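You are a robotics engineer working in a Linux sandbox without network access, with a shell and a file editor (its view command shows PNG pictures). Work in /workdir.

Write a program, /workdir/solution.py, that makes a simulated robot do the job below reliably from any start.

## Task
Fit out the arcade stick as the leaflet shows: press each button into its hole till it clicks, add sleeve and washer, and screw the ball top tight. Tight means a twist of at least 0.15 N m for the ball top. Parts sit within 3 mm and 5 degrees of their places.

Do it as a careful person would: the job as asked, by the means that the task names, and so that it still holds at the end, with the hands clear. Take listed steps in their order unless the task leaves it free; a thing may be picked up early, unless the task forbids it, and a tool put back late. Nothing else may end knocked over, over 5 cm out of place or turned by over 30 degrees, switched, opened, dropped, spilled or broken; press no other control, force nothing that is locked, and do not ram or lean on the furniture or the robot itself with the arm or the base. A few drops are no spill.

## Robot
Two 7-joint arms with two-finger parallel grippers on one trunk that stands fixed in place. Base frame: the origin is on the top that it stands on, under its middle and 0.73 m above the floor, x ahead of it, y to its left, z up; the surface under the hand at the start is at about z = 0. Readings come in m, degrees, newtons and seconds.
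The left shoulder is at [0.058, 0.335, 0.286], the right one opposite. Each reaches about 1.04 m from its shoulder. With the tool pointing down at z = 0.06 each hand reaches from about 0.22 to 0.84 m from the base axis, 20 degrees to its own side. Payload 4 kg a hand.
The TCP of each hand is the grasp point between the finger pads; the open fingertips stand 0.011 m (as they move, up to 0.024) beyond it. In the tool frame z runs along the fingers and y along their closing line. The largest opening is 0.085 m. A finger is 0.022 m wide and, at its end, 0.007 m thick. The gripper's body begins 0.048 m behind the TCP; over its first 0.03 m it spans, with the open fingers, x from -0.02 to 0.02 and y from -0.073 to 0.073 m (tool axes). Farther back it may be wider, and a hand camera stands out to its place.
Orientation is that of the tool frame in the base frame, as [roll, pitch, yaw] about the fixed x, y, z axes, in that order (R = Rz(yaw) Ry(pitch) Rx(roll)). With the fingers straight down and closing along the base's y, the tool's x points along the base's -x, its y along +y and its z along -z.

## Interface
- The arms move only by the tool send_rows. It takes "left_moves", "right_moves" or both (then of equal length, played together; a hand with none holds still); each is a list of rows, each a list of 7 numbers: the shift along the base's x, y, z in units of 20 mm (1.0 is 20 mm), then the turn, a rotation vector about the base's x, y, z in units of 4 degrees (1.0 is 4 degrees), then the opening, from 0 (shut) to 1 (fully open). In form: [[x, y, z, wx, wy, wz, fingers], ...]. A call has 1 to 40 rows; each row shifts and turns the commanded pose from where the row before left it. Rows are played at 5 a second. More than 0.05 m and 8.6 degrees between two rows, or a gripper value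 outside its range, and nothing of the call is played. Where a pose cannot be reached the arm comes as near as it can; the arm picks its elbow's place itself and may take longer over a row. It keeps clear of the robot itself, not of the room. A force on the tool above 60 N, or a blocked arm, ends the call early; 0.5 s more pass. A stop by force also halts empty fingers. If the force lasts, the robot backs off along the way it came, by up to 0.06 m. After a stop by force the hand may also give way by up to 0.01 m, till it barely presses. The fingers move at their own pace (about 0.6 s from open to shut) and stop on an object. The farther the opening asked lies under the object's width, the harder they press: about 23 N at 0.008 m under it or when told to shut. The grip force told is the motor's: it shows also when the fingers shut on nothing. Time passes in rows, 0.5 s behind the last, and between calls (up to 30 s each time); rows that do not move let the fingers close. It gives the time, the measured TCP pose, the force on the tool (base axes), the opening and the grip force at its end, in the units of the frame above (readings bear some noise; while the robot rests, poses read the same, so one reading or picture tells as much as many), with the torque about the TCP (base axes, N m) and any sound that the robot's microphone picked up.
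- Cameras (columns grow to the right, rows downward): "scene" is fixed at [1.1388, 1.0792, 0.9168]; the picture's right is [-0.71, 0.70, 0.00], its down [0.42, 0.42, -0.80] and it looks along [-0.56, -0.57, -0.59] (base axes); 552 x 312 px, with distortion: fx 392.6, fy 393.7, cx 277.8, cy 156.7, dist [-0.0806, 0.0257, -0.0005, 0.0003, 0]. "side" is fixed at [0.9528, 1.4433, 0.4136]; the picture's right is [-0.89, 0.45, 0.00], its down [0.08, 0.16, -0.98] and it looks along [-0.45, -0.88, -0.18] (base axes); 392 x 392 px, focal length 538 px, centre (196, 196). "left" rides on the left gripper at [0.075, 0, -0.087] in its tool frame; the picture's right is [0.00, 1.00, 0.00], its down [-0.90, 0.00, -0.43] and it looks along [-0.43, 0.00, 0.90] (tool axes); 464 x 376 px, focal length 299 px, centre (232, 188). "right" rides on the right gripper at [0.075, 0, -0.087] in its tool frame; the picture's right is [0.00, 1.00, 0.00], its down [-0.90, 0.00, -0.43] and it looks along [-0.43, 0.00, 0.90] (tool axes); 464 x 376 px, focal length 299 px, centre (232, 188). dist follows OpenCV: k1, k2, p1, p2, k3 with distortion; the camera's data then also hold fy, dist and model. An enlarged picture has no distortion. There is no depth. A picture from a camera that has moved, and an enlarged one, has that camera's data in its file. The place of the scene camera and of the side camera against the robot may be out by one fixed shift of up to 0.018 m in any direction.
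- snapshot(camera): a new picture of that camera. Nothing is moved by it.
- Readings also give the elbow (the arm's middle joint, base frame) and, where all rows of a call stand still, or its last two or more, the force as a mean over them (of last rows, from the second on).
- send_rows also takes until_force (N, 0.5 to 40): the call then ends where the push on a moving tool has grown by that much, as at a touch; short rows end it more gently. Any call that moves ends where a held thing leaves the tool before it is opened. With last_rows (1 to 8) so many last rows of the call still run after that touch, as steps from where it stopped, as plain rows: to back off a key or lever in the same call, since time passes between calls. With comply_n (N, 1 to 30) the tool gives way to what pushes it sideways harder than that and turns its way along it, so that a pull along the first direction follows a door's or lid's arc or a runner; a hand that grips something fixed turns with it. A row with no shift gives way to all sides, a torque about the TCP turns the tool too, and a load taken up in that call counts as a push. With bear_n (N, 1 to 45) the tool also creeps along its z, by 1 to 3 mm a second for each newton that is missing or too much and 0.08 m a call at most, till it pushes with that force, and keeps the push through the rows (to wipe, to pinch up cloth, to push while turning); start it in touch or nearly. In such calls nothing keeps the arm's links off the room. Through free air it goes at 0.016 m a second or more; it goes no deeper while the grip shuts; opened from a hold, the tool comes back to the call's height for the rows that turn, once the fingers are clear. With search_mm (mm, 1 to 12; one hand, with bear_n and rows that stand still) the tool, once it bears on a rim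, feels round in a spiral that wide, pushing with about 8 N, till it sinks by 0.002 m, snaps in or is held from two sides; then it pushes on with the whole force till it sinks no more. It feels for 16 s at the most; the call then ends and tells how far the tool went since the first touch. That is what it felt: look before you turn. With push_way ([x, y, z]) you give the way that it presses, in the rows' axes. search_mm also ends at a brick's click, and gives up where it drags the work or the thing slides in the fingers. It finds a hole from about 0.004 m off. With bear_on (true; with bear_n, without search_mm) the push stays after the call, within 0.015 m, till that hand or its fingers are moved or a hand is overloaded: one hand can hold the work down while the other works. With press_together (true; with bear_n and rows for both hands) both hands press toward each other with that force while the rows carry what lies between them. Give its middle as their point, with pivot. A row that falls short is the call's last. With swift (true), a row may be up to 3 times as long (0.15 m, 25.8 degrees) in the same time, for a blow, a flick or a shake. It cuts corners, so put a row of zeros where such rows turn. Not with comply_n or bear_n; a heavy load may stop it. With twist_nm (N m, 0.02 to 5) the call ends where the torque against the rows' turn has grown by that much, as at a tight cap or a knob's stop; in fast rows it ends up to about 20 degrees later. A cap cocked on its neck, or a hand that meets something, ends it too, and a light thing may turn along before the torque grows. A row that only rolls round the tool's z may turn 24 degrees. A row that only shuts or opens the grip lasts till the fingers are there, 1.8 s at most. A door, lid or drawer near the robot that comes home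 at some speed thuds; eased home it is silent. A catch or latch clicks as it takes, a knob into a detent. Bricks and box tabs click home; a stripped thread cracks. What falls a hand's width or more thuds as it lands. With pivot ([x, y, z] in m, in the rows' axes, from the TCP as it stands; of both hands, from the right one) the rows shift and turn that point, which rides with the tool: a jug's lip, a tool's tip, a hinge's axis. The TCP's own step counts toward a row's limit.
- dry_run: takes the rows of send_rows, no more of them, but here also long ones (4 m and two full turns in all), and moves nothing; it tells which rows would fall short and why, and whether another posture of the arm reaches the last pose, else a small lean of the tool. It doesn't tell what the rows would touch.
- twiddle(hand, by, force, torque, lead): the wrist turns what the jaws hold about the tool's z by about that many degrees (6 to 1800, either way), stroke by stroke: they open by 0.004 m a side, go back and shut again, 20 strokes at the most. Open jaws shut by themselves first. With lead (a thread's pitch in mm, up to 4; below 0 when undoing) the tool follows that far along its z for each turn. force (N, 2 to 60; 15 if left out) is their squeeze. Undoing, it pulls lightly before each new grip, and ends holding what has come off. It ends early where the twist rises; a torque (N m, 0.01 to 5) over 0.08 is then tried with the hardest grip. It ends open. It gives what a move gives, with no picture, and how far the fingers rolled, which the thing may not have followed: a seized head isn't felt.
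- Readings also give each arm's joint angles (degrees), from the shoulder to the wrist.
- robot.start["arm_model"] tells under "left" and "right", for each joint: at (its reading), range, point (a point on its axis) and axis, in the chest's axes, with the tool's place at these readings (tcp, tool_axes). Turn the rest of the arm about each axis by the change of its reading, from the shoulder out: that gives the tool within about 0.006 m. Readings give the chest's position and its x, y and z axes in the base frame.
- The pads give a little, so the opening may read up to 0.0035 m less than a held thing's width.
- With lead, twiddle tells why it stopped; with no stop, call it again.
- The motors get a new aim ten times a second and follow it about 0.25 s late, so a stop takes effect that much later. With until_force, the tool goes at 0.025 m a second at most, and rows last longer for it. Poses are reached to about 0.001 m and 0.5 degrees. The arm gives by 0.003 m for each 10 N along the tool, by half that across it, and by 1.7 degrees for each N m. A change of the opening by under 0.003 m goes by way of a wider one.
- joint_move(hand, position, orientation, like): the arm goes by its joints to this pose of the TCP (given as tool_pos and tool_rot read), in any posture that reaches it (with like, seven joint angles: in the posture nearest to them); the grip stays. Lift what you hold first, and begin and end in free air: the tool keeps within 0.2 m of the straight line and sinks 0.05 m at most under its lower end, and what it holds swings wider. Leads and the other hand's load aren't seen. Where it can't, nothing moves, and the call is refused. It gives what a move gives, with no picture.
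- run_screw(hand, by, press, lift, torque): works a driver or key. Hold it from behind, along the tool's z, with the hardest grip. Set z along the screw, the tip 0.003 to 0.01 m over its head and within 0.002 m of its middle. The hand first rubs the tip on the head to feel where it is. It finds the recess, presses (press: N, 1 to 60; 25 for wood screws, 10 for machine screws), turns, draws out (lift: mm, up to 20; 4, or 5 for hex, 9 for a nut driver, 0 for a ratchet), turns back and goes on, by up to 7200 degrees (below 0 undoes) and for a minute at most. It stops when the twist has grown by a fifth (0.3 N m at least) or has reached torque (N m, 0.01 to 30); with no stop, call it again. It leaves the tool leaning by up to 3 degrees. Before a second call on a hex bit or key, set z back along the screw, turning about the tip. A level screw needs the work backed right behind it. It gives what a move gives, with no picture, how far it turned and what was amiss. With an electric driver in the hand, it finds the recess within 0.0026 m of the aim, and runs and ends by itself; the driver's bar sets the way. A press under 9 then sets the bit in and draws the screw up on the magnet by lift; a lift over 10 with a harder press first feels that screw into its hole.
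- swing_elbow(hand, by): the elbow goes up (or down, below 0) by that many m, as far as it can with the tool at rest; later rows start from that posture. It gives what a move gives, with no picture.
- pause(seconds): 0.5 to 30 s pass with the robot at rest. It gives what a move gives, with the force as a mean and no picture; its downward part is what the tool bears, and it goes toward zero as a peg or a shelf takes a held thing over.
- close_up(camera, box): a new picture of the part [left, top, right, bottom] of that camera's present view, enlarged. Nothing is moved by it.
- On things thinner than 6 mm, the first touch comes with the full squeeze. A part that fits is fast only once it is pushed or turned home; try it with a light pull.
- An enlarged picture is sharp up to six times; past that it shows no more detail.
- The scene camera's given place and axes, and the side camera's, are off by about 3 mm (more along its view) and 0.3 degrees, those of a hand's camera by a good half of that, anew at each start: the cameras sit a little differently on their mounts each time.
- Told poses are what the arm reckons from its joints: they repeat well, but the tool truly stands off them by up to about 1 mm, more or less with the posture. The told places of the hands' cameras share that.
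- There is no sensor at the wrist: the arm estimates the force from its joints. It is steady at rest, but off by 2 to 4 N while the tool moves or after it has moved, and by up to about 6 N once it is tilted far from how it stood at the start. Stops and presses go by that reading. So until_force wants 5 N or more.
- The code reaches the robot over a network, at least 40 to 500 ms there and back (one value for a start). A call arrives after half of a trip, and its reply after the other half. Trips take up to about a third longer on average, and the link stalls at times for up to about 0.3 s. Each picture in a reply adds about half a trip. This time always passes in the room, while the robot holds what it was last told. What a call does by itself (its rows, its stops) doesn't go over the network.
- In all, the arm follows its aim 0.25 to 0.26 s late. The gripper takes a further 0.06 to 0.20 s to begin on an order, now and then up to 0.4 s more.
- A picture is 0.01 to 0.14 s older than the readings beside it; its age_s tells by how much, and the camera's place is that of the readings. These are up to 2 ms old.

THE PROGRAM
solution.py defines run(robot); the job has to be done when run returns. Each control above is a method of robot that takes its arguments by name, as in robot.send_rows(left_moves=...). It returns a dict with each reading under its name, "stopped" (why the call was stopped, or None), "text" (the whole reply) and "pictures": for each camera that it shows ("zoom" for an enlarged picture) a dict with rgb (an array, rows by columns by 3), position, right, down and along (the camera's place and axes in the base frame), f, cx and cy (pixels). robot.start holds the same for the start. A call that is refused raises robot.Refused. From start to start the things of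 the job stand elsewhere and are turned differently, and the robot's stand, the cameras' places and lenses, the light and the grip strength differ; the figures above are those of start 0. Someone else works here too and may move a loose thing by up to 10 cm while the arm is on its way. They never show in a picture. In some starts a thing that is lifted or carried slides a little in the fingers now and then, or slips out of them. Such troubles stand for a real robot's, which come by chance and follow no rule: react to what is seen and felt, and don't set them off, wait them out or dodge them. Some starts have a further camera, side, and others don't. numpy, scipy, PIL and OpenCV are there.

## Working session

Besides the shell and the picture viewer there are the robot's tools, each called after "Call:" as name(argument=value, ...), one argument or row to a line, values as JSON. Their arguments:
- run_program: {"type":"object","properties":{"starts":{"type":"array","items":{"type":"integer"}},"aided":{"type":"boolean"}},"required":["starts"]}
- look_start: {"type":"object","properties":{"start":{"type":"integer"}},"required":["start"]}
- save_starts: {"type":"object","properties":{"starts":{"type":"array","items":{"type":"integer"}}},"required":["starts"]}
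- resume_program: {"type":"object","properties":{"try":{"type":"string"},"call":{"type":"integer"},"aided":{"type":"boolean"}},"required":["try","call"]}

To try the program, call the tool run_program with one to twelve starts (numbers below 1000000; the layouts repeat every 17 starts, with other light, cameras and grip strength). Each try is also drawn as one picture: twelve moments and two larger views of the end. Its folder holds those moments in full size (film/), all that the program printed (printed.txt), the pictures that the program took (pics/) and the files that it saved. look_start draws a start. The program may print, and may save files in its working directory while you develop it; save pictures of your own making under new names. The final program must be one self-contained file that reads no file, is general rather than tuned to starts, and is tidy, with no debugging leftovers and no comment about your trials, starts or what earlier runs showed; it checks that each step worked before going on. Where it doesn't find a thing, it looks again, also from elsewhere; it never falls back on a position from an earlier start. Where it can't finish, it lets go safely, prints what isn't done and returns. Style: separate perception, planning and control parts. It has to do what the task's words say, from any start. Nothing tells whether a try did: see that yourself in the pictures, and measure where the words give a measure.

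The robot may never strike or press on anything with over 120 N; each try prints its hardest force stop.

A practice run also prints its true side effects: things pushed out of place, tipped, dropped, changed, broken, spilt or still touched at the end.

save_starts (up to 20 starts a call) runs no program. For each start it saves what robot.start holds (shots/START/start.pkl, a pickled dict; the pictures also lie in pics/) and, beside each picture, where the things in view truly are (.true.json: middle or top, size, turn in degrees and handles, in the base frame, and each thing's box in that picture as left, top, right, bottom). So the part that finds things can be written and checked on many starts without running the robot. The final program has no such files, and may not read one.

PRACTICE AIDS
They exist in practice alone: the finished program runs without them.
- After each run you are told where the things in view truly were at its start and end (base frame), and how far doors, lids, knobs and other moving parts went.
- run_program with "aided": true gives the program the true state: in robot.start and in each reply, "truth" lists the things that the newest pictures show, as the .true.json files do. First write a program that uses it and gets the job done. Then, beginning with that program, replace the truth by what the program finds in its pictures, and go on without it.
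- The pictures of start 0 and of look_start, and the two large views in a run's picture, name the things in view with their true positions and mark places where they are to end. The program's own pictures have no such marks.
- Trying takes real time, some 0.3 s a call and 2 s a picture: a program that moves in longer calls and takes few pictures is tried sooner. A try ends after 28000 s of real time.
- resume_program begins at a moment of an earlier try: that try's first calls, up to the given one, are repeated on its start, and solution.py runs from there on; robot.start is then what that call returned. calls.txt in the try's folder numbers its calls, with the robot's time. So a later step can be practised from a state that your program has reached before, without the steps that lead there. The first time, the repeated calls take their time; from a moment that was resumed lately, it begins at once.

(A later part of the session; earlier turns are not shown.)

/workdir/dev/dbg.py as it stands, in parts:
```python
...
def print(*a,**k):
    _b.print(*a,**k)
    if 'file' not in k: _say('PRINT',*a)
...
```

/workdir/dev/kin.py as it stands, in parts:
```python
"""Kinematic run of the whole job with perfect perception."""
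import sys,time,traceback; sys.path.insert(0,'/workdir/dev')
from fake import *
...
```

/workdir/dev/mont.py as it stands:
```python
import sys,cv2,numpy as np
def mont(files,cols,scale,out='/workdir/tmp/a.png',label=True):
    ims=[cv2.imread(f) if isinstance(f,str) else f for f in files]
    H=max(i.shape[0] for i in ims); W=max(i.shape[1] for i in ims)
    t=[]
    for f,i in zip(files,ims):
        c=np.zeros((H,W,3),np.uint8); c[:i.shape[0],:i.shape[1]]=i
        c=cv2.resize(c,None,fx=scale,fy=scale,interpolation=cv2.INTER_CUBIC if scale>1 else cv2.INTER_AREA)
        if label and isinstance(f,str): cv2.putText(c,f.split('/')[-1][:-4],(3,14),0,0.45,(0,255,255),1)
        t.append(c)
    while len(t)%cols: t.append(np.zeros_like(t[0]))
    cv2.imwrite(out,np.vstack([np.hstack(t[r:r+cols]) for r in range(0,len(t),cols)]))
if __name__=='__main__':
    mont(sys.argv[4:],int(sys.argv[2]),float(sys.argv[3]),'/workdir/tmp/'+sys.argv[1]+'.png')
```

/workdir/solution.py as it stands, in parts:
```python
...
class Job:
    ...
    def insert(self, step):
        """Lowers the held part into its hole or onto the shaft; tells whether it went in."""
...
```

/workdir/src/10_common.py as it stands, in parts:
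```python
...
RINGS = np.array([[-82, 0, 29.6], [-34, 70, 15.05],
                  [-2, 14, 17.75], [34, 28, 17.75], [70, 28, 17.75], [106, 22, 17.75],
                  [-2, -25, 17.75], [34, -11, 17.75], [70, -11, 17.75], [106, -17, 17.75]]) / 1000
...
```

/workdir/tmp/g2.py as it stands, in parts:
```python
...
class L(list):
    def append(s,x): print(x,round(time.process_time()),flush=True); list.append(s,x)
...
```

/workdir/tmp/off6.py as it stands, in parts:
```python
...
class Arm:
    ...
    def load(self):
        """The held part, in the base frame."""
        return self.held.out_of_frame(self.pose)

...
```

View /workdir/tmp/a.png

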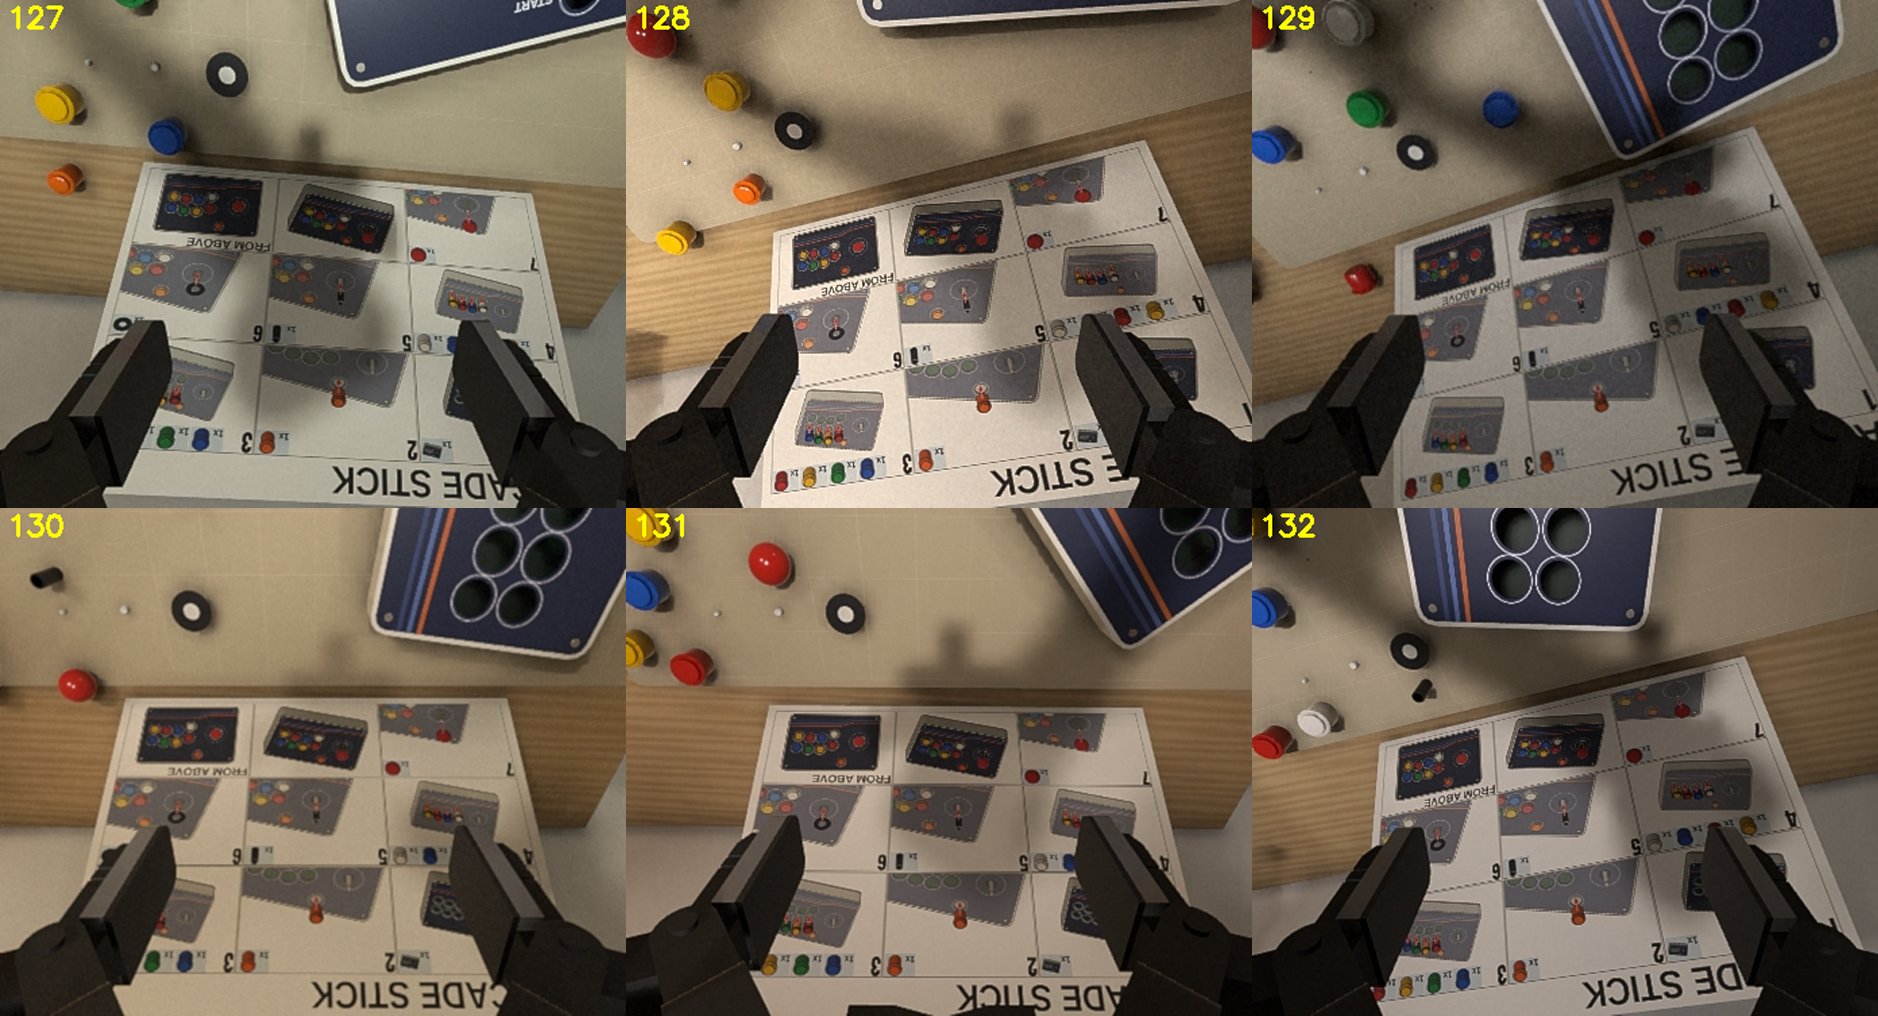

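View /workdir/tmp/b.png

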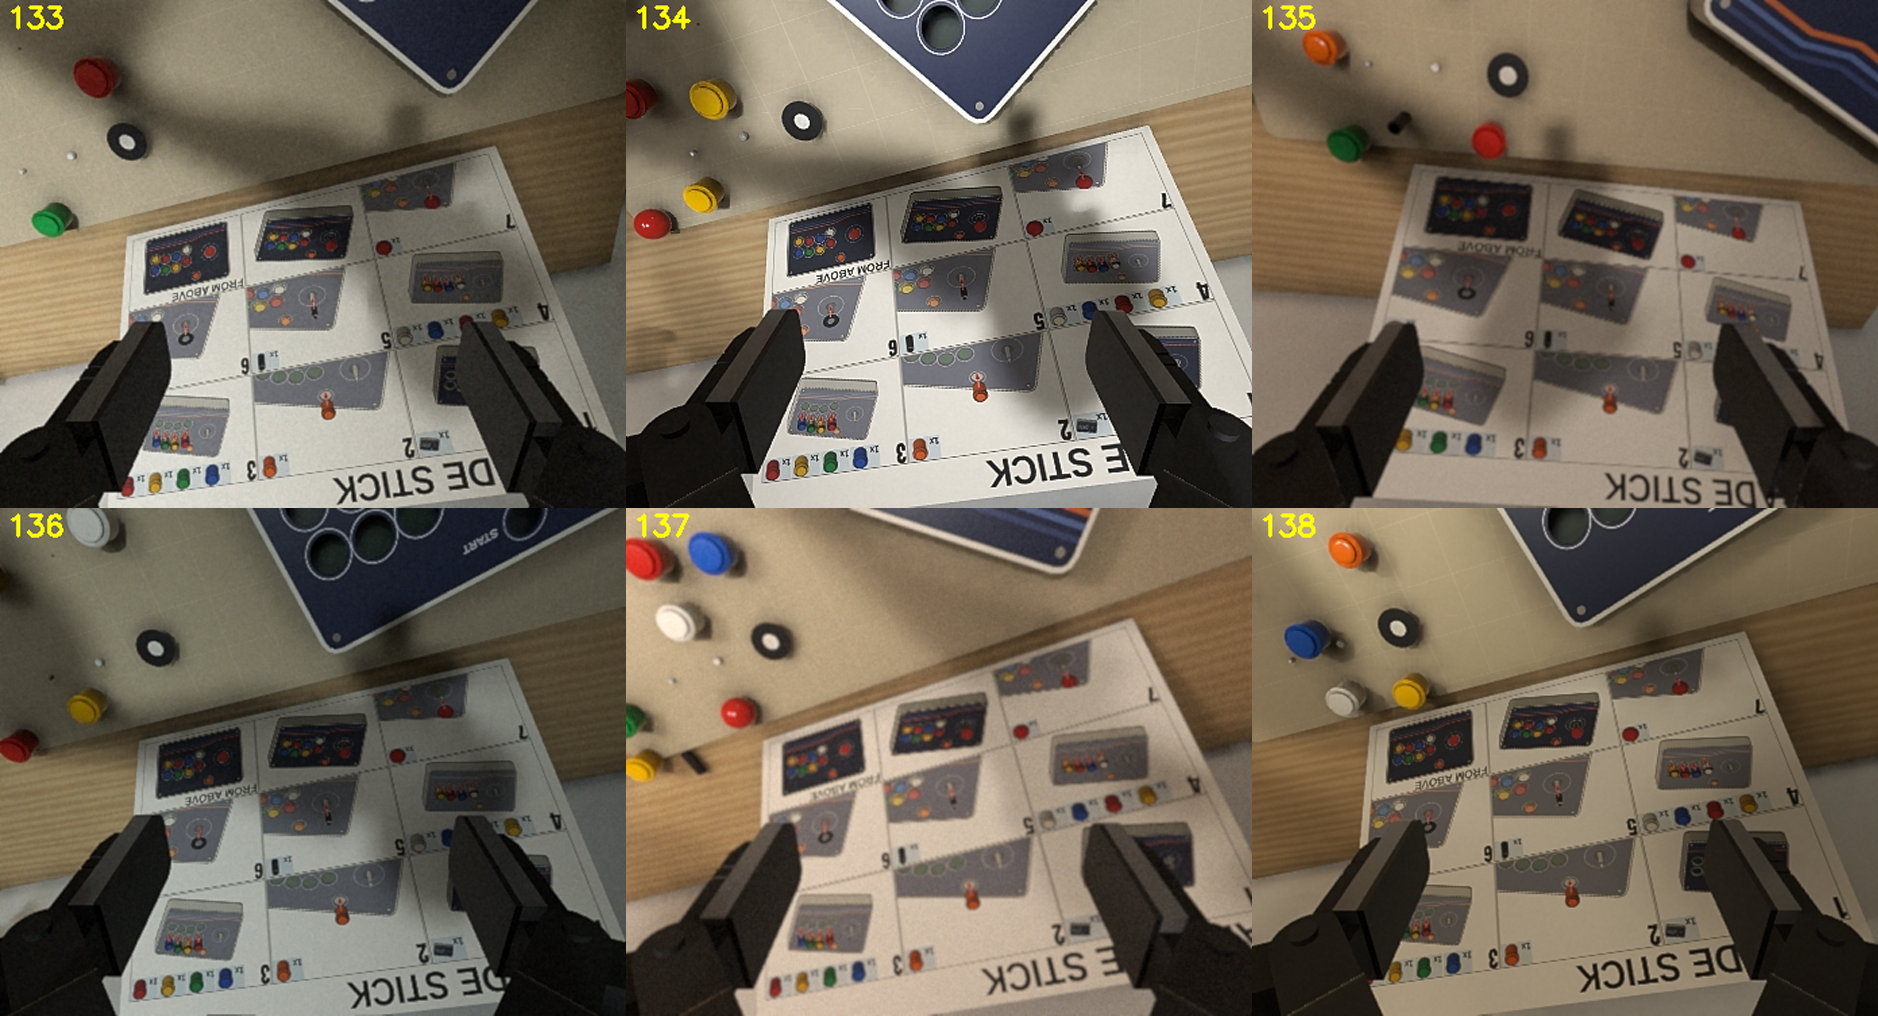

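```bash
cd /workdir && grep -n "^RINGS" -A6 src/10_common.py && cat > tmp/chk.py <<'EOF'
import numpy as np, sys
sys.path.insert(0,'/workdir')
import solution as S
D={
127:((0.503,0.363),-116,dict(sleeve=[(0.539,0.437)],washer=[(0.539,0.436)],start=[(0.581,0.363)],red=[(0.462,0.305),(0.517,0.359)],yellow=[(0.513,0.32),(0.441,0.276)],green=[(0.497,0.288)],blue=[(0.476,0.258),(0.478,0.338)],white=[(0.482,0.376)],ball=[(0.539,0.438)])),
128:((0.514,0.359),-147,dict(sleeve=[(0.583,0.403)],washer=[(0.583,0.403)],start=[(0.581,0.318)],red=[(0.45,0.329),(0.524,0.348)],yellow=[(0.501,0.316),(0.416,0.315)],green=[(0.471,0.297)],blue=[(0.438,0.282),(0.48,0.349)],white=[(0.502,0.381)],ball=[(0.583,0.403)])),
129:((0.302,0.568),9,dict(sleeve=[(0.221,0.556)],washer=[(0.221,0.557)],start=[(0.257,0.632)],red=[(0.298,0.582),(0.373,0.568)],yellow=[(0.409,0.568),(0.331,0.601)],green=[(0.367,0.607)],blue=[(0.403,0.606),(0.337,0.562)],white=[(0.304,0.543)],ball=[(0.221,0.555)])),
130:((0.32,0.23),-7,dict(sleeve=[(0.239,0.24)],washer=[(0.239,0.24)],start=[(0.295,0.304)],red=[(0.388,0.21),(0.32,0.244)],yellow=[(0.423,0.2),(0.357,0.254)],green=[(0.393,0.249)],blue=[(0.428,0.238),(0.352,0.215)],white=[(0.315,0.206)],ball=[(0.238,0.24)])),
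131:((0.293,0.285),41,dict(sleeve=[(0.231,0.231)],washer=[(0.232,0.231)],start=[(0.221,0.315)],red=[(0.353,0.323),(0.282,0.294)],yellow=[(0.3,0.328),(0.384,0.342)],green=[(0.327,0.352)],blue=[(0.358,0.371),(0.326,0.299)],white=[(0.308,0.265)],ball=[(0.23,0.231)])),
132:((0.443,0.298),-61,dict(sleeve=[(0.403,0.37)],washer=[(0.403,0.37)],start=[(0.488,0.362)],red=[(0.454,0.307),(0.467,0.232)],yellow=[(0.484,0.282),(0.48,0.197)],green=[(0.502,0.25)],blue=[(0.514,0.216),(0.45,0.263)],white=[(0.42,0.288)],ball=[(0.402,0.37)])),
133:((0.518,0.377),176,dict(sleeve=[(0.6,0.371)],washer=[(0.6,0.371)],start=[(0.546,0.305)],red=[(0.449,0.394),(0.519,0.363)],yellow=[(0.482,0.352),(0.414,0.402)],green=[(0.446,0.355)],blue=[(0.485,0.391),(0.41,0.364)],white=[(0.522,0.402)],ball=[(0.6,0.371)])),
134:((0.492,0.324),-99,dict(sleeve=[(0.504,0.405)],washer=[(0.505,0.405)],start=[(0.566,0.347)],red=[(0.506,0.324),(0.47,0.257)],yellow=[(0.458,0.222),(0.514,0.286)],green=[(0.508,0.251)],blue=[(0.497,0.216),(0.475,0.292)],white=[(0.467,0.33)],ball=[(0.503,0.406)])),
135:((0.613,0.401),21,dict(sleeve=[(0.536,0.372)],washer=[(0.537,0.373)],start=[(0.556,0.454)],red=[(0.606,0.413),(0.682,0.415)],yellow=[(0.718,0.423),(0.635,0.439)],green=[(0.668,0.452)],blue=[(0.649,0.403),(0.704,0.459)],white=[(0.62,0.377)],ball=[(0.536,0.372)])),
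136:((0.559,0.412),-121,dict(sleeve=[(0.601,0.482)],washer=[(0.601,0.482)],start=[(0.636,0.405)],red=[(0.572,0.406),(0.513,0.357)],yellow=[(0.49,0.329),(0.565,0.368)],green=[(0.547,0.337)],blue=[(0.532,0.388),(0.523,0.309)],white=[(0.538,0.426)],ball=[(0.601,0.482)])),
137:((0.309,0.466),54,dict(sleeve=[(0.26,0.399)],washer=[(0.26,0.399)],start=[(0.232,0.48)],red=[(0.358,0.517),(0.296,0.473)],yellow=[(0.384,0.542),(0.306,0.51)],green=[(0.327,0.539)],blue=[(0.337,0.487),(0.353,0.565)],white=[(0.328,0.45)],ball=[(0.259,0.4)])),
138:((0.548,0.412),-118,dict(sleeve=[(0.587,0.485)],washer=[(0.587,0.485)],start=[(0.626,0.41)],red=[(0.561,0.407),(0.506,0.356)],yellow=[(0.557,0.369),(0.483,0.327)],green=[(0.54,0.337)],blue=[(0.518,0.308),(0.522,0.387)],white=[(0.527,0.426)],ball=[(0.586,0.485)])),
}
for s,(c,a,parts) in D.items():
    a=np.radians(a); R=np.array([[np.cos(a),-np.sin(a)],[np.sin(a),np.cos(a)]])
    e=[min(np.linalg.norm(np.array(p)-(np.array(c)+R@S.RINGS[r,:2])) for p in parts[k])*1000 for k,r,_ in S.STEPS]
    print(s,np.round(e,1),'max',round(max(e),1))
EOF
python3 tmp/chk.py; rm -rf __pycache__; grep -n "" runs/024_start127/calls.txt | sed -n 395,575p | awk '{printf "%s %s %s | ", $1,$2,$4} NR%6==0{print ""}'
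```

```text
134:RINGS = np.array([[-82, 0, 29.6], [-34, 70, 15.05],
135-                  [-2, 14, 17.75], [34, 28, 17.75], [70, 28, 17.75], [106, 22, 17.75],
136-                  [-2, -25, 17.75], [34, -11, 17.75], [70, -11, 17.75], [106, -17, 17.75]]) / 1000
137-STICK = 0
138-
139-# The leaflet's steps in order: the kind of part, its ring, and the height of its grip point when home.
140-STEPS = (("start", 1, 0.002),
127 [0.2 0.6 0.3 0.5 0.3 0.6 0.8 0.4 0.9 0.3 0.7 1.3] max 1.3
128 [0.9 0.8 1.  0.6 1.2 0.1 0.9 1.3 0.5 0.7 0.7 0.7] max 1.3
129 [0.5 0.5 0.2 0.5 0.4 0.1 0.5 0.2 0.4 0.8 1.8 0.2] max 1.8
130 [0.4 0.3 0.4 0.3 0.9 0.6 0.4 0.6 0.3 0.4 0.4 0.6] max 0.9
131 [0.7 0.4 0.5 0.5 0.6 0.2 0.1 0.4 0.3 0.2 0.9 1.1] max 1.1
132 [0.4 0.5 0.2 0.7 0.4 0.4 0.2 0.6 0.5 0.4 0.4 1.3] max 1.3
133 [1.1 0.1 0.6 1.1 1.7 0.3 0.7 1.1 0.9 0.3 0.3 0.3] max 1.7
134 [0.6 0.3 0.3 0.9 0.2 0.6 0.8 0.5 0.6 0.8 0.2 2.1] max 2.1
135 [0.2 0.4 0.4 0.4 0.5 0.1 0.3 0.9 0.1 0.6 1.5 0.6] max 1.5
136 [0.5 0.5 0.7 0.6 0.9 0.8 0.5 0.8 0.9 0.4 0.4 0.4] max 0.9
137 [0.5 0.6 0.3 0.5 0.6 0.3 0.9 1.3 1.1 1.  1.  1.8] max 1.8
138 [0.9 0.4 0.3 0.1 0.3 0.5 0.4 0.9 0.7 0.8 0.8 0.8] max 0.9
395:395 593.6 send_rows | 396:396 596.9 send_rows | 397:397 597.1 close_up | 398:398 598.8 send_rows | 399:399 603.1 joint_move | 400:400 604.2 send_rows | 
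401:401 604.4 close_up | 402:402 604.8 snapshot | 403:403 606.2 send_rows | 404:404 606.4 close_up | 405:405 606.8 snapshot | 406:406 608.1 send_rows | 
407:407 613.4 send_rows | 408:408 614.9 send_rows | 409:409 617.0 send_rows | 410:410 619.1 joint_move | 411:411 620.2 send_rows | 412:412 620.4 snapshot | 
413:413 620.6 snapshot | 414:414 621.0 close_up | 415:415 625.6 joint_move | 416:416 626.7 send_rows | 417:417 628.4 send_rows | 418:418 628.6 close_up | 
419:419 629.7 snapshot | 420:420 632.2 joint_move | 421:421 633.3 send_rows | 422:422 634.8 send_rows | 423:423 639.4 send_rows | 424:424 640.9 send_rows | 
425:425 647.6 send_rows | 426:426 651.1 send_rows | 427:427 651.3 close_up | 428:428 652.9 send_rows | 429:429 655.2 joint_move | 430:430 656.4 joint_move | 
431:431 657.4 send_rows | 432:432 657.6 close_up | 433:433 658.0 snapshot | 434:434 659.6 send_rows | 435:435 659.8 close_up | 436:436 660.2 snapshot | 
437:437 661.5 send_rows | 438:438 664.1 send_rows | 439:439 665.4 send_rows | 440:440 667.3 send_rows | 441:441 669.4 joint_move | 442:442 670.4 send_rows | 
443:443 670.6 snapshot | 444:444 670.9 snapshot | 445:445 671.3 close_up | 446:446 678.5 joint_move | 447:447 679.6 send_rows | 448:448 679.8 snapshot | 
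449:449 680.0 snapshot | 450:450 680.4 close_up | 451:451 687.0 joint_move | 452:452 688.0 send_rows | 453:453 688.2 snapshot | 454:454 688.5 snapshot | 
455:455 688.8 close_up | 456:456 692.0 joint_move | 457:457 693.1 send_rows | 458:458 695.0 send_rows | 459:459 695.2 snapshot | 460:460 698.5 joint_move | 
461:461 699.6 send_rows | 462:462 699.8 snapshot | 463:463 700.6 close_up | 464:464 705.2 joint_move | 465:465 706.3 send_rows | 466:466 706.5 close_up | 
467:467 707.4 snapshot | 468:468 711.5 joint_move | 469:469 712.6 send_rows | 470:470 714.3 send_rows | 471:471 717.0 send_rows | 472:472 719.5 send_rows | 
473:473 720.6 send_rows | 474:474 729.2 send_rows | 475:475 730.6 send_rows | 476:476 732.1 send_rows | 477:477 734.1 send_rows | 478:478 738.4 joint_move | 
479:479 739.4 send_rows | 480:480 741.1 send_rows | 481:481 741.3 snapshot | 482:482 744.4 joint_move | 483:483 745.5 send_rows | 484:484 745.6 snapshot | 
485:485 746.4 close_up | 486:486 750.6 joint_move | 487:487 751.7 send_rows | 488:488 751.9 close_up | 489:489 752.6 snapshot | 490:490 753.2 close_up | 
491:491 758.3 joint_move | 492:492 759.4 send_rows | 493:493 761.1 send_rows | 494:494 763.5 send_rows | 495:495 766.8 send_rows | 496:496 767.9 send_rows | 
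497:497 775.6 send_rows | 498:498 779.2 send_rows | 499:499 780.7 send_rows | 500:500 782.9 joint_move | 501:501 784.0 send_rows | 502:502 785.7 send_rows | 
503:503 785.9 snapshot | 504:504 789.0 joint_move | 505:505 790.0 send_rows | 506:506 790.3 snapshot | 507:507 791.1 close_up | 508:508 794.5 joint_move | 
509:509 795.6 send_rows | 510:510 795.8 close_up | 511:511 796.6 snapshot | 512:512 800.0 joint_move | 513:513 801.1 send_rows | 514:514 801.2 close_up | 
515:515 803.6 joint_move | 516:516 804.7 send_rows | 517:517 806.4 send_rows | 518:518 809.1 send_rows | 519:519 812.0 send_rows | 520:520 813.1 send_rows | 
521:521 822.2 send_rows | 522:522 825.7 send_rows | 523:523 825.9 close_up | 524:524 827.6 send_rows | 525:525 829.5 joint_move | 526:526 830.6 send_rows | 
527:527 830.8 close_up | 528:528 831.1 snapshot | 529:529 832.8 send_rows | 530:530 833.0 close_up | 531:531 833.3 snapshot | 532:532 834.5 send_rows | 
533:533 838.4 send_rows | 534:534 839.9 send_rows | 535:535 842.0 send_rows | 536:536 843.6 joint_move | 537:537 844.7 send_rows | 538:538 844.9 snapshot | 
539:539 845.2 snapshot | 540:540 845.5 close_up | 541:541 849.2 joint_move | 542:542 850.3 send_rows | 543:543 850.5 close_up | 544:544 856.1 joint_move | 
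545:545 858.9 joint_move | 546:546 860.0 send_rows | 547:547 860.4 close_up | 548:548 863.8 joint_move | 549:549 864.9 send_rows | 550:550 865.1 close_up | 
551:551 869.4 joint_move | 552:552 870.5 send_rows | 553:553 870.7 close_up | 554:554 874.6 joint_move | 555:555 875.9 joint_move | 556:556 877.0 send_rows | 
557:557 878.4 send_rows | 558:558 878.6 close_up | 559:559 879.7 snapshot | 560:560 880.2 close_up | 561:561 882.3 send_rows | 562:562 883.8 send_rows | 
563:563 888.2 send_rows | 564:564 889.7 send_rows | 565:565 891.4 send_rows | 566:566 894.9 send_rows | 567:567 895.1 close_up | 568:568 896.4 send_rows | 
569:569 899.8 joint_move | 570:570 900.9 send_rows | 571:571 901.1 close_up | 572:572 901.4 snapshot | 573:573 903.0 send_rows | 574:574 903.2 close_up | 
575:575 903.5 snapshot | 
```

```bash
cd /workdir && python3 - <<'EOF'
import glob,json,os,numpy as np
for s in (127,136):
    fs=sorted(glob.glob(f'runs/024_start{s}/pics/*.json'))
    print(s,len(fs)); print(json.load(open(fs[10])))
EOF
python3 - <<'EOF'
import glob,cv2,numpy as np,sys,os
sys.path.insert(0,'/workdir/dev')
from mont import mont
os.chdir('/workdir')
ims=[]
for s in range(127,139):
    im=cv2.imread(f'runs/024_start{s}/film.png')[600:1000,0:640].copy(); cv2.putText(im,str(s),(5,16),0,0.6,(0,255,255),2); ims.append(im)
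ims2=[]
for s in range(127,139):
    im=cv2.imread(sorted(glob.glob(f'runs/024_start{s}/film/11_*'))[0]); cv2.putText(im,str(s),(5,20),0,0.7,(0,255,255),2); ims2.append(im)
print(ims2[0].shape)
mont(ims2,3,1.0,'tmp/a.png')
EOF
```

```text
127 209
{'position': [0.5983, 0.3371, 0.4], 'right': [-0.6436, -0.7654, 0.0038], 'down': [-0.7654, 0.6435, -0.0098], 'along': [0.0051, -0.0092, -0.9999], 'f': 1783.8, 'cx': -918.4, 'cy': -139.4, 'age_s': 0.041}
136 174
{'position': [0.5774, 0.382, 0.4], 'right': [-0.9857, 0.1682, 0.0002], 'down': [0.1682, 0.9858, -0.0055], 'along': [-0.0011, -0.0053, -1.0], 'f': 1786.6, 'cx': -920.6, 'cy': 1052.8, 'age_s': 0.109}
(400, 640, 3)
```

View /workdir/tmp/a.png

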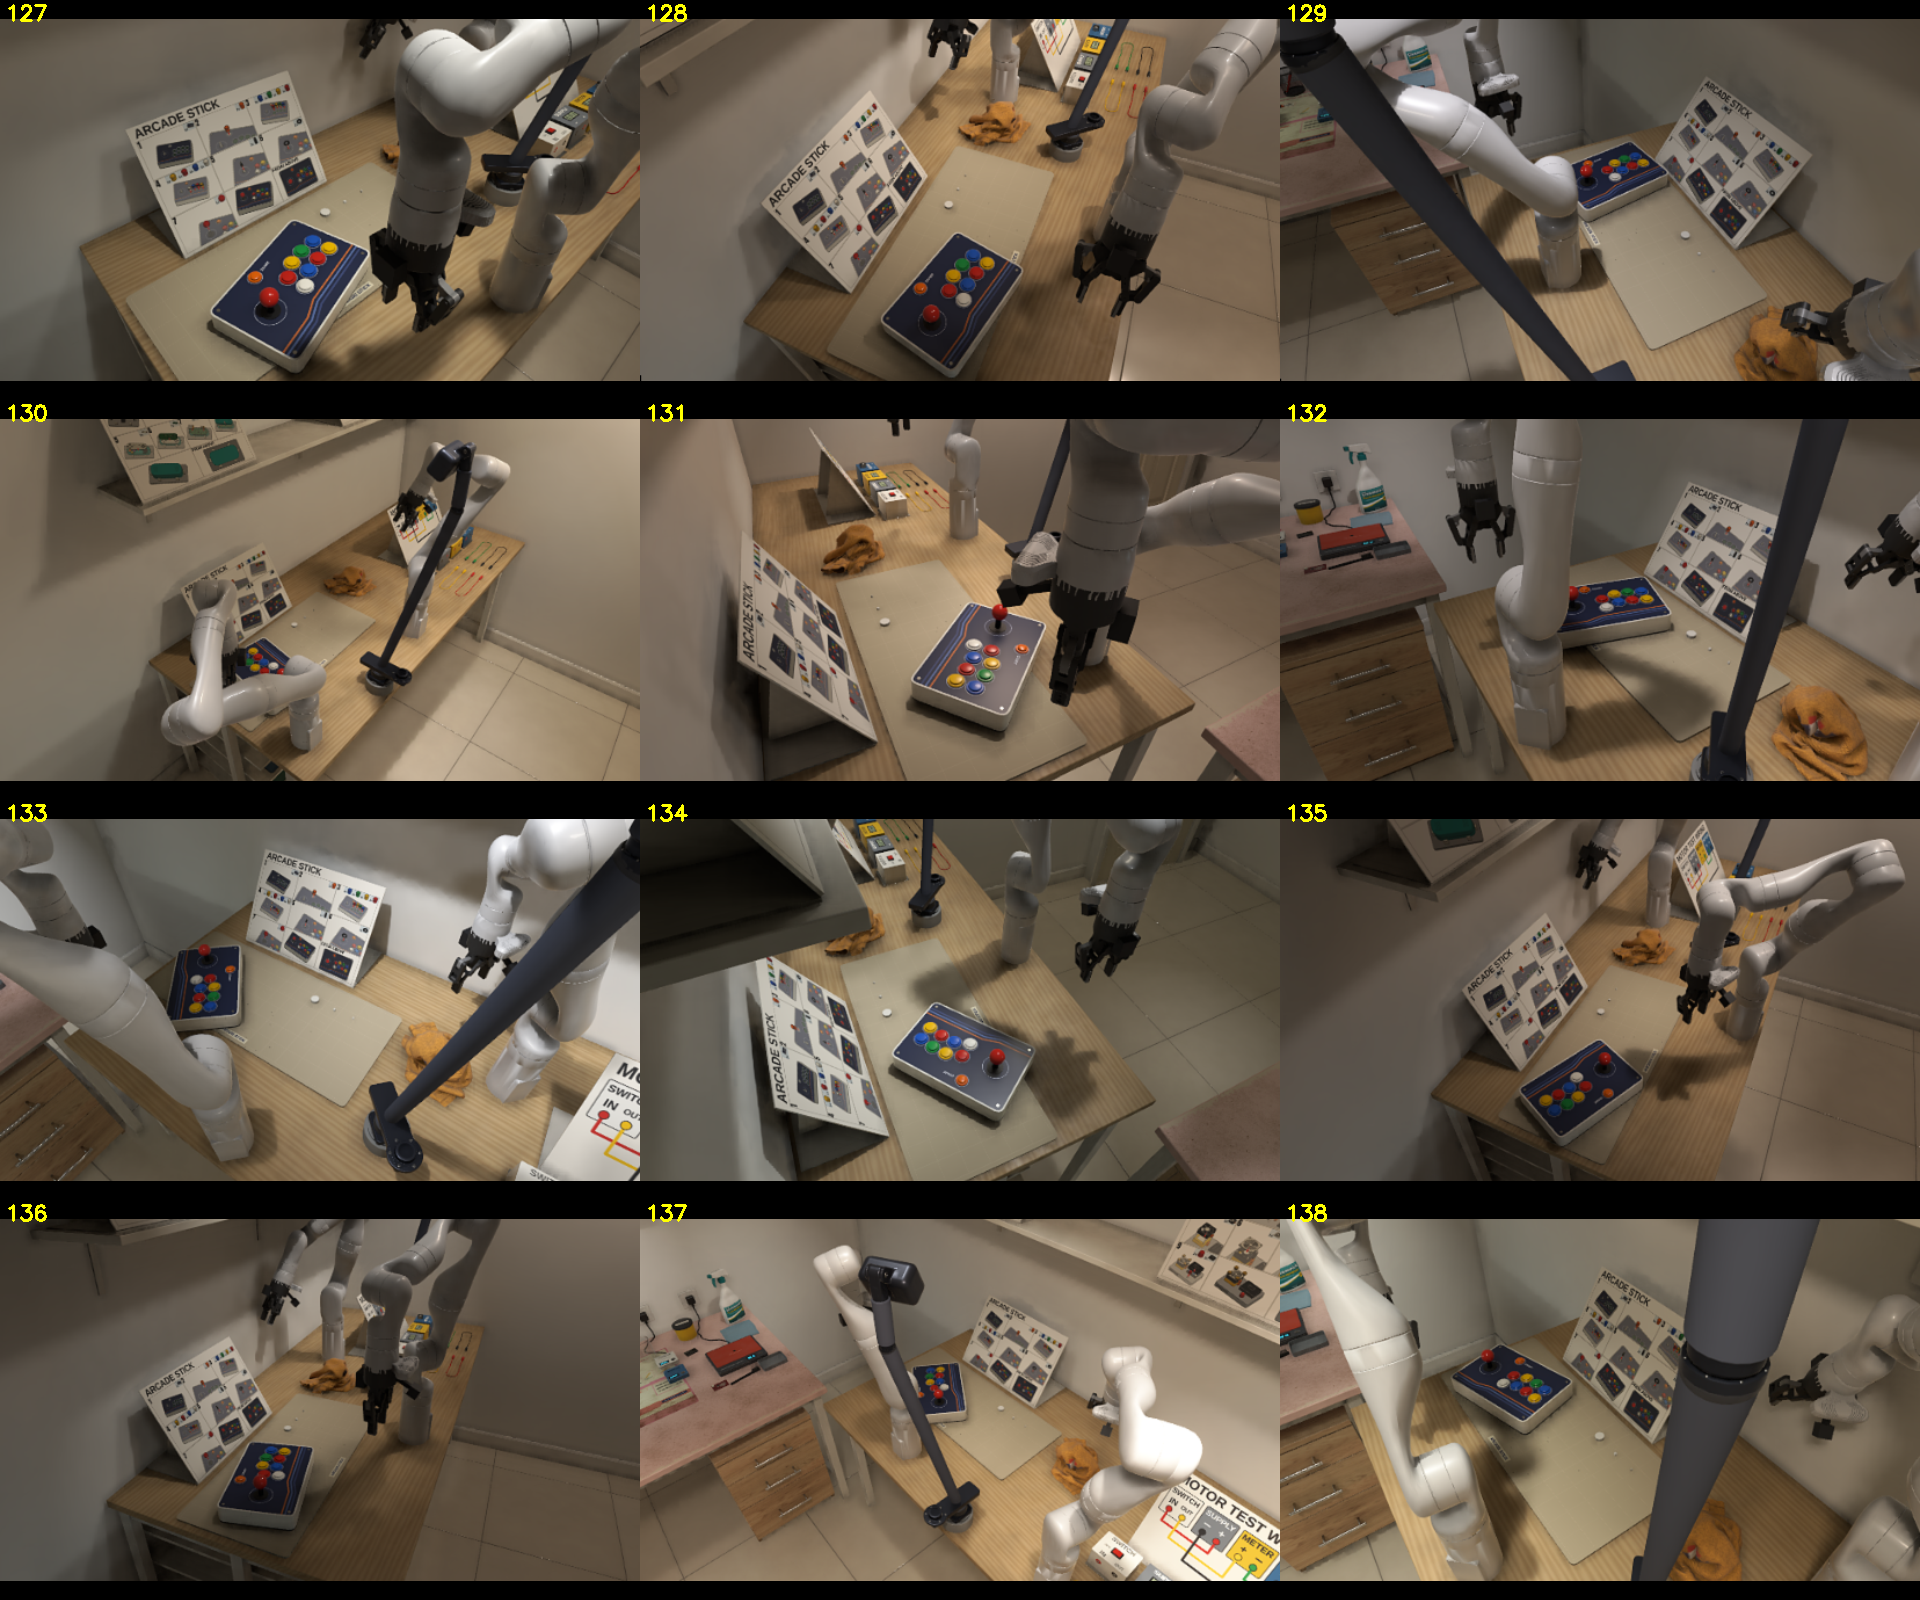

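```bash
cd /workdir && python3 - <<'EOF'
import glob,json,os,numpy as np
s=127
calls=[l.split() for l in open(f'runs/024_start{s}/calls.txt')]
pc=[c for c in calls if c[3] in('snapshot','close_up')]
fs=sorted(glob.glob(f'runs/024_start{s}/pics/*.png'))
fs=[f for f in fs if not os.path.basename(f).startswith('000')]
print(len(pc),len(fs))
sel=[(c,f) for c,f in zip(pc,fs) if 418<=int(c[0])<=540]
import sys,cv2; sys.path.insert(0,'dev')
from mont import mont
ims=[]
for c,f in sel:
    im=cv2.resize(cv2.imread(f),(464,376)); im=(255*(im/255.)**0.6).astype(np.uint8); cv2.putText(im,c[0]+' '+c[1],(5,24),0,0.8,(0,255,255),2); ims.append(im)
print(len(ims))
mont(ims,7,0.6,'tmp/b.png')
EOF
```

```text
205 205
41
```

View /workdir/tmp/b.png

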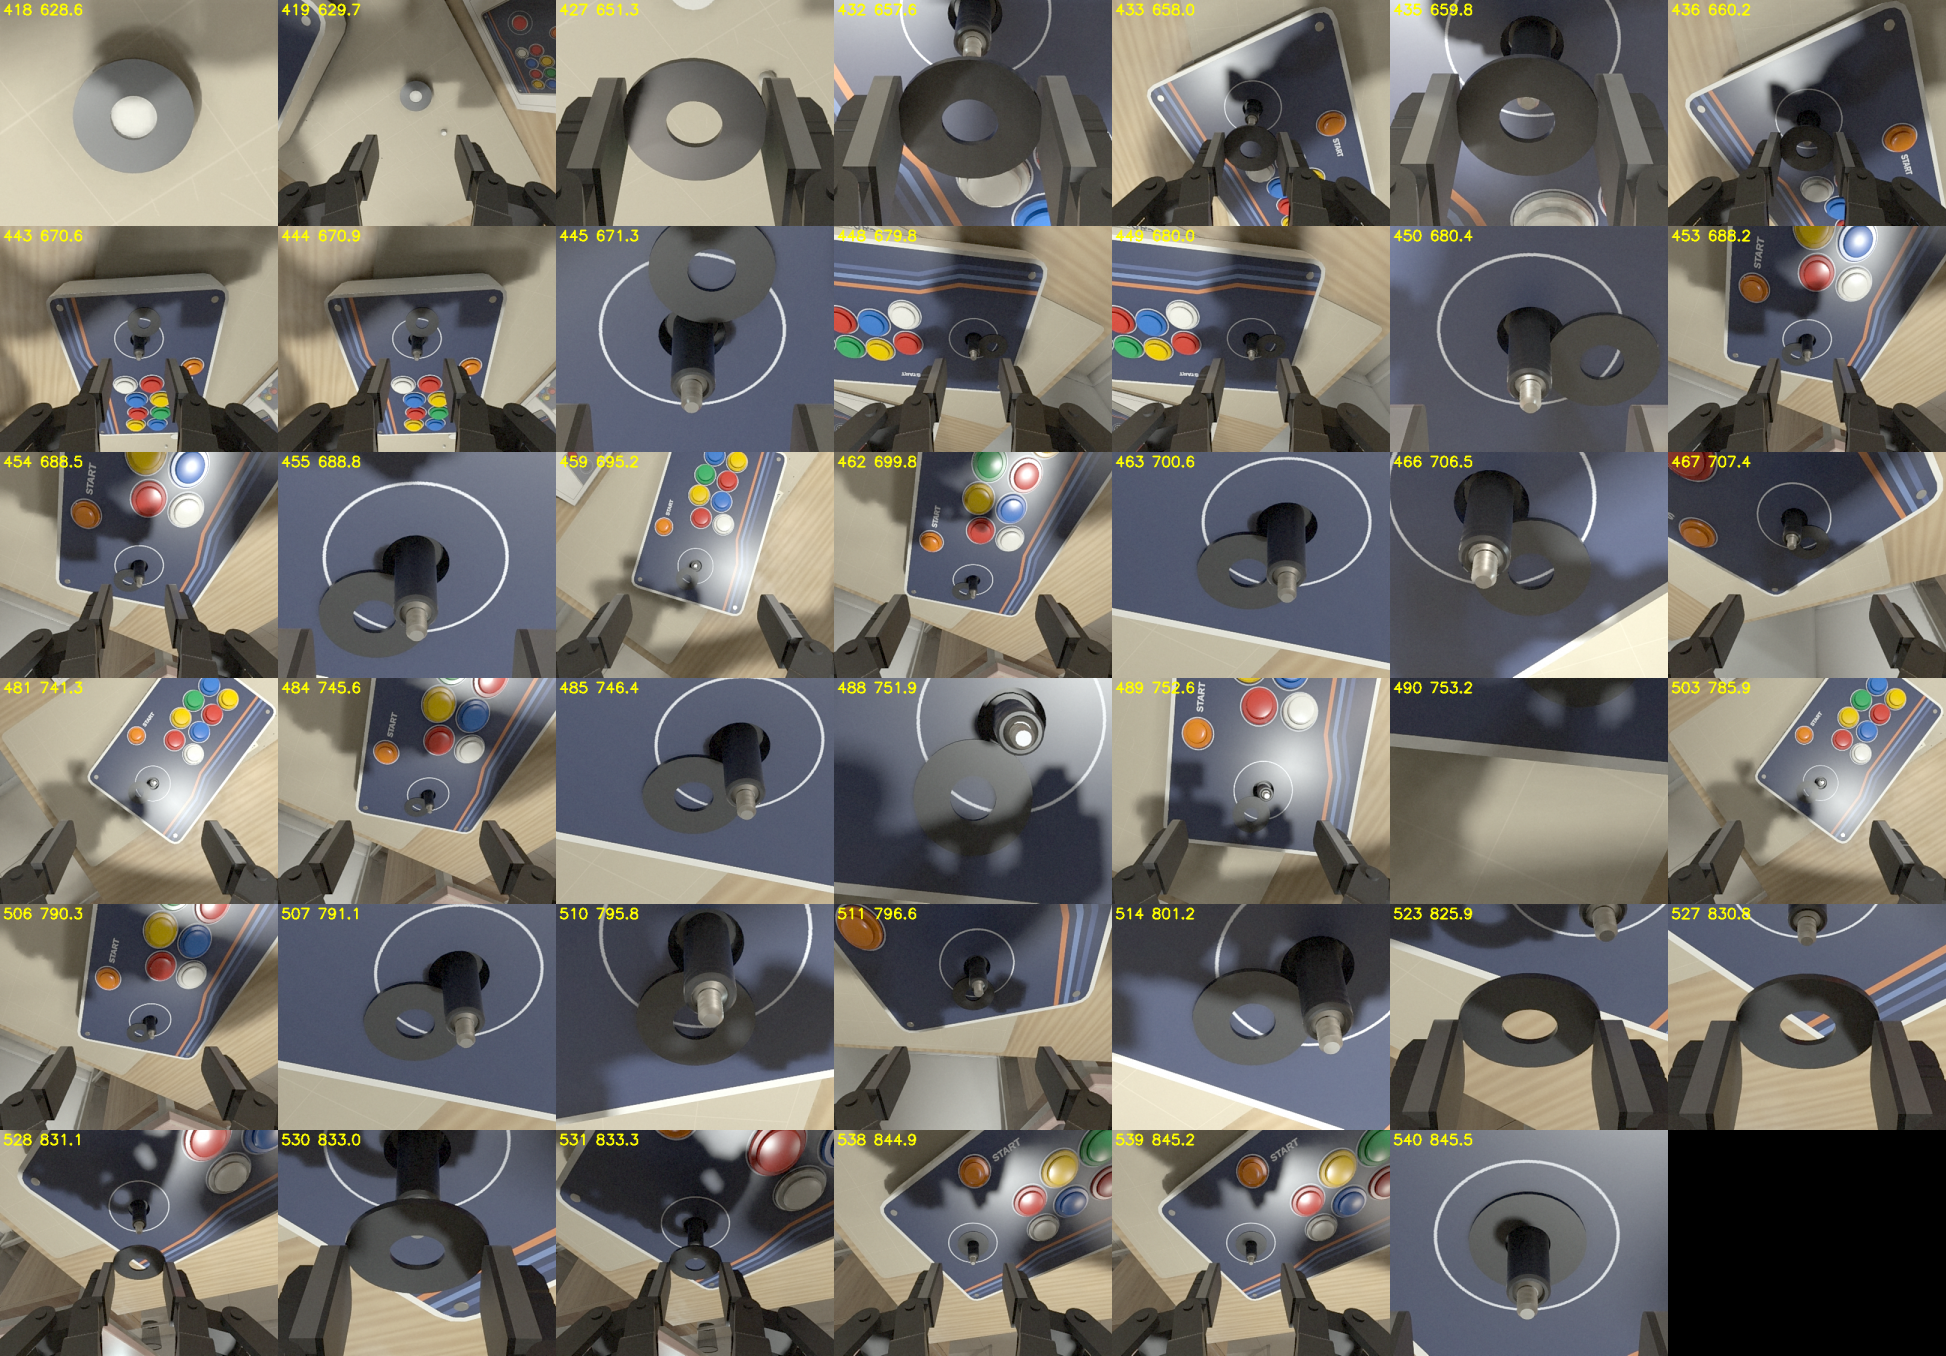

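```bash
cd /workdir && cat > tmp/seq.py <<'EOF'
import glob,json,os,numpy as np,sys,cv2
sys.path.insert(0,'dev')
from mont import mont
def pics(s,run='024'):
    calls=[l.split() for l in open(f'runs/{run}_start{s}/calls.txt')]
    pc=[c for c in calls if c[3] in('snapshot','close_up')]
    fs=[f for f in sorted(glob.glob(f'runs/{run}_start{s}/pics/*.png')) if not os.path.basename(f).startswith('000')]
    return calls,list(zip(pc,fs))
if __name__=='__main__':
    for s in (127,129,133,135,136):
        calls,p=pics(s)
        seq=''.join({'send_rows':'r','joint_move':'J','snapshot':'s','close_up':'z'}.get(c[3],'?') for c in calls)
        import re
        print(s,[(m.start()+1,m.group()) for m in re.finditer('[zs]J?J?r{6,}Jr',seq)][:30])
EOF
python3 tmp/seq.py
```

```text
127 [(135, 'zJrrrrrrrJr'), (467, 'sJrrrrrrrrrJr'), (490, 'zJrrrrrrrrJr')]
129 [(196, 'zJrrrrrrrJr'), (481, 'srrrrrrJr')]
133 [(181, 'zrrrrrrrJr')]
135 [(435, 'sJrrrrrrrJr')]
136 [(82, 'zJrrrrrrrJr')]
```

```bash
cd /workdir && python3 - <<'EOF'
import sys; sys.path.insert(0,'tmp'); sys.path.insert(0,'dev')
from seq import *
ims=[]
for s,k in ((127,135),(129,196),(133,181),(135,435),(136,82)):
    calls,p=pics(s)
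    i=[j for j,(c,f) in enumerate(p) if int(c[0])<=k][-1]
    for c,f in p[i-2:i+4]:
        im=cv2.resize(cv2.imread(f),(464,376)); im=(255*(im/255.)**0.7).astype(np.uint8); cv2.putText(im,f"{s}: {c[0]} {c[1]}",(5,24),0,0.8,(0,255,255),2); ims.append(im)
mont(ims,6,0.7,'tmp/b.png')
EOF
```

```text
(no output)
```

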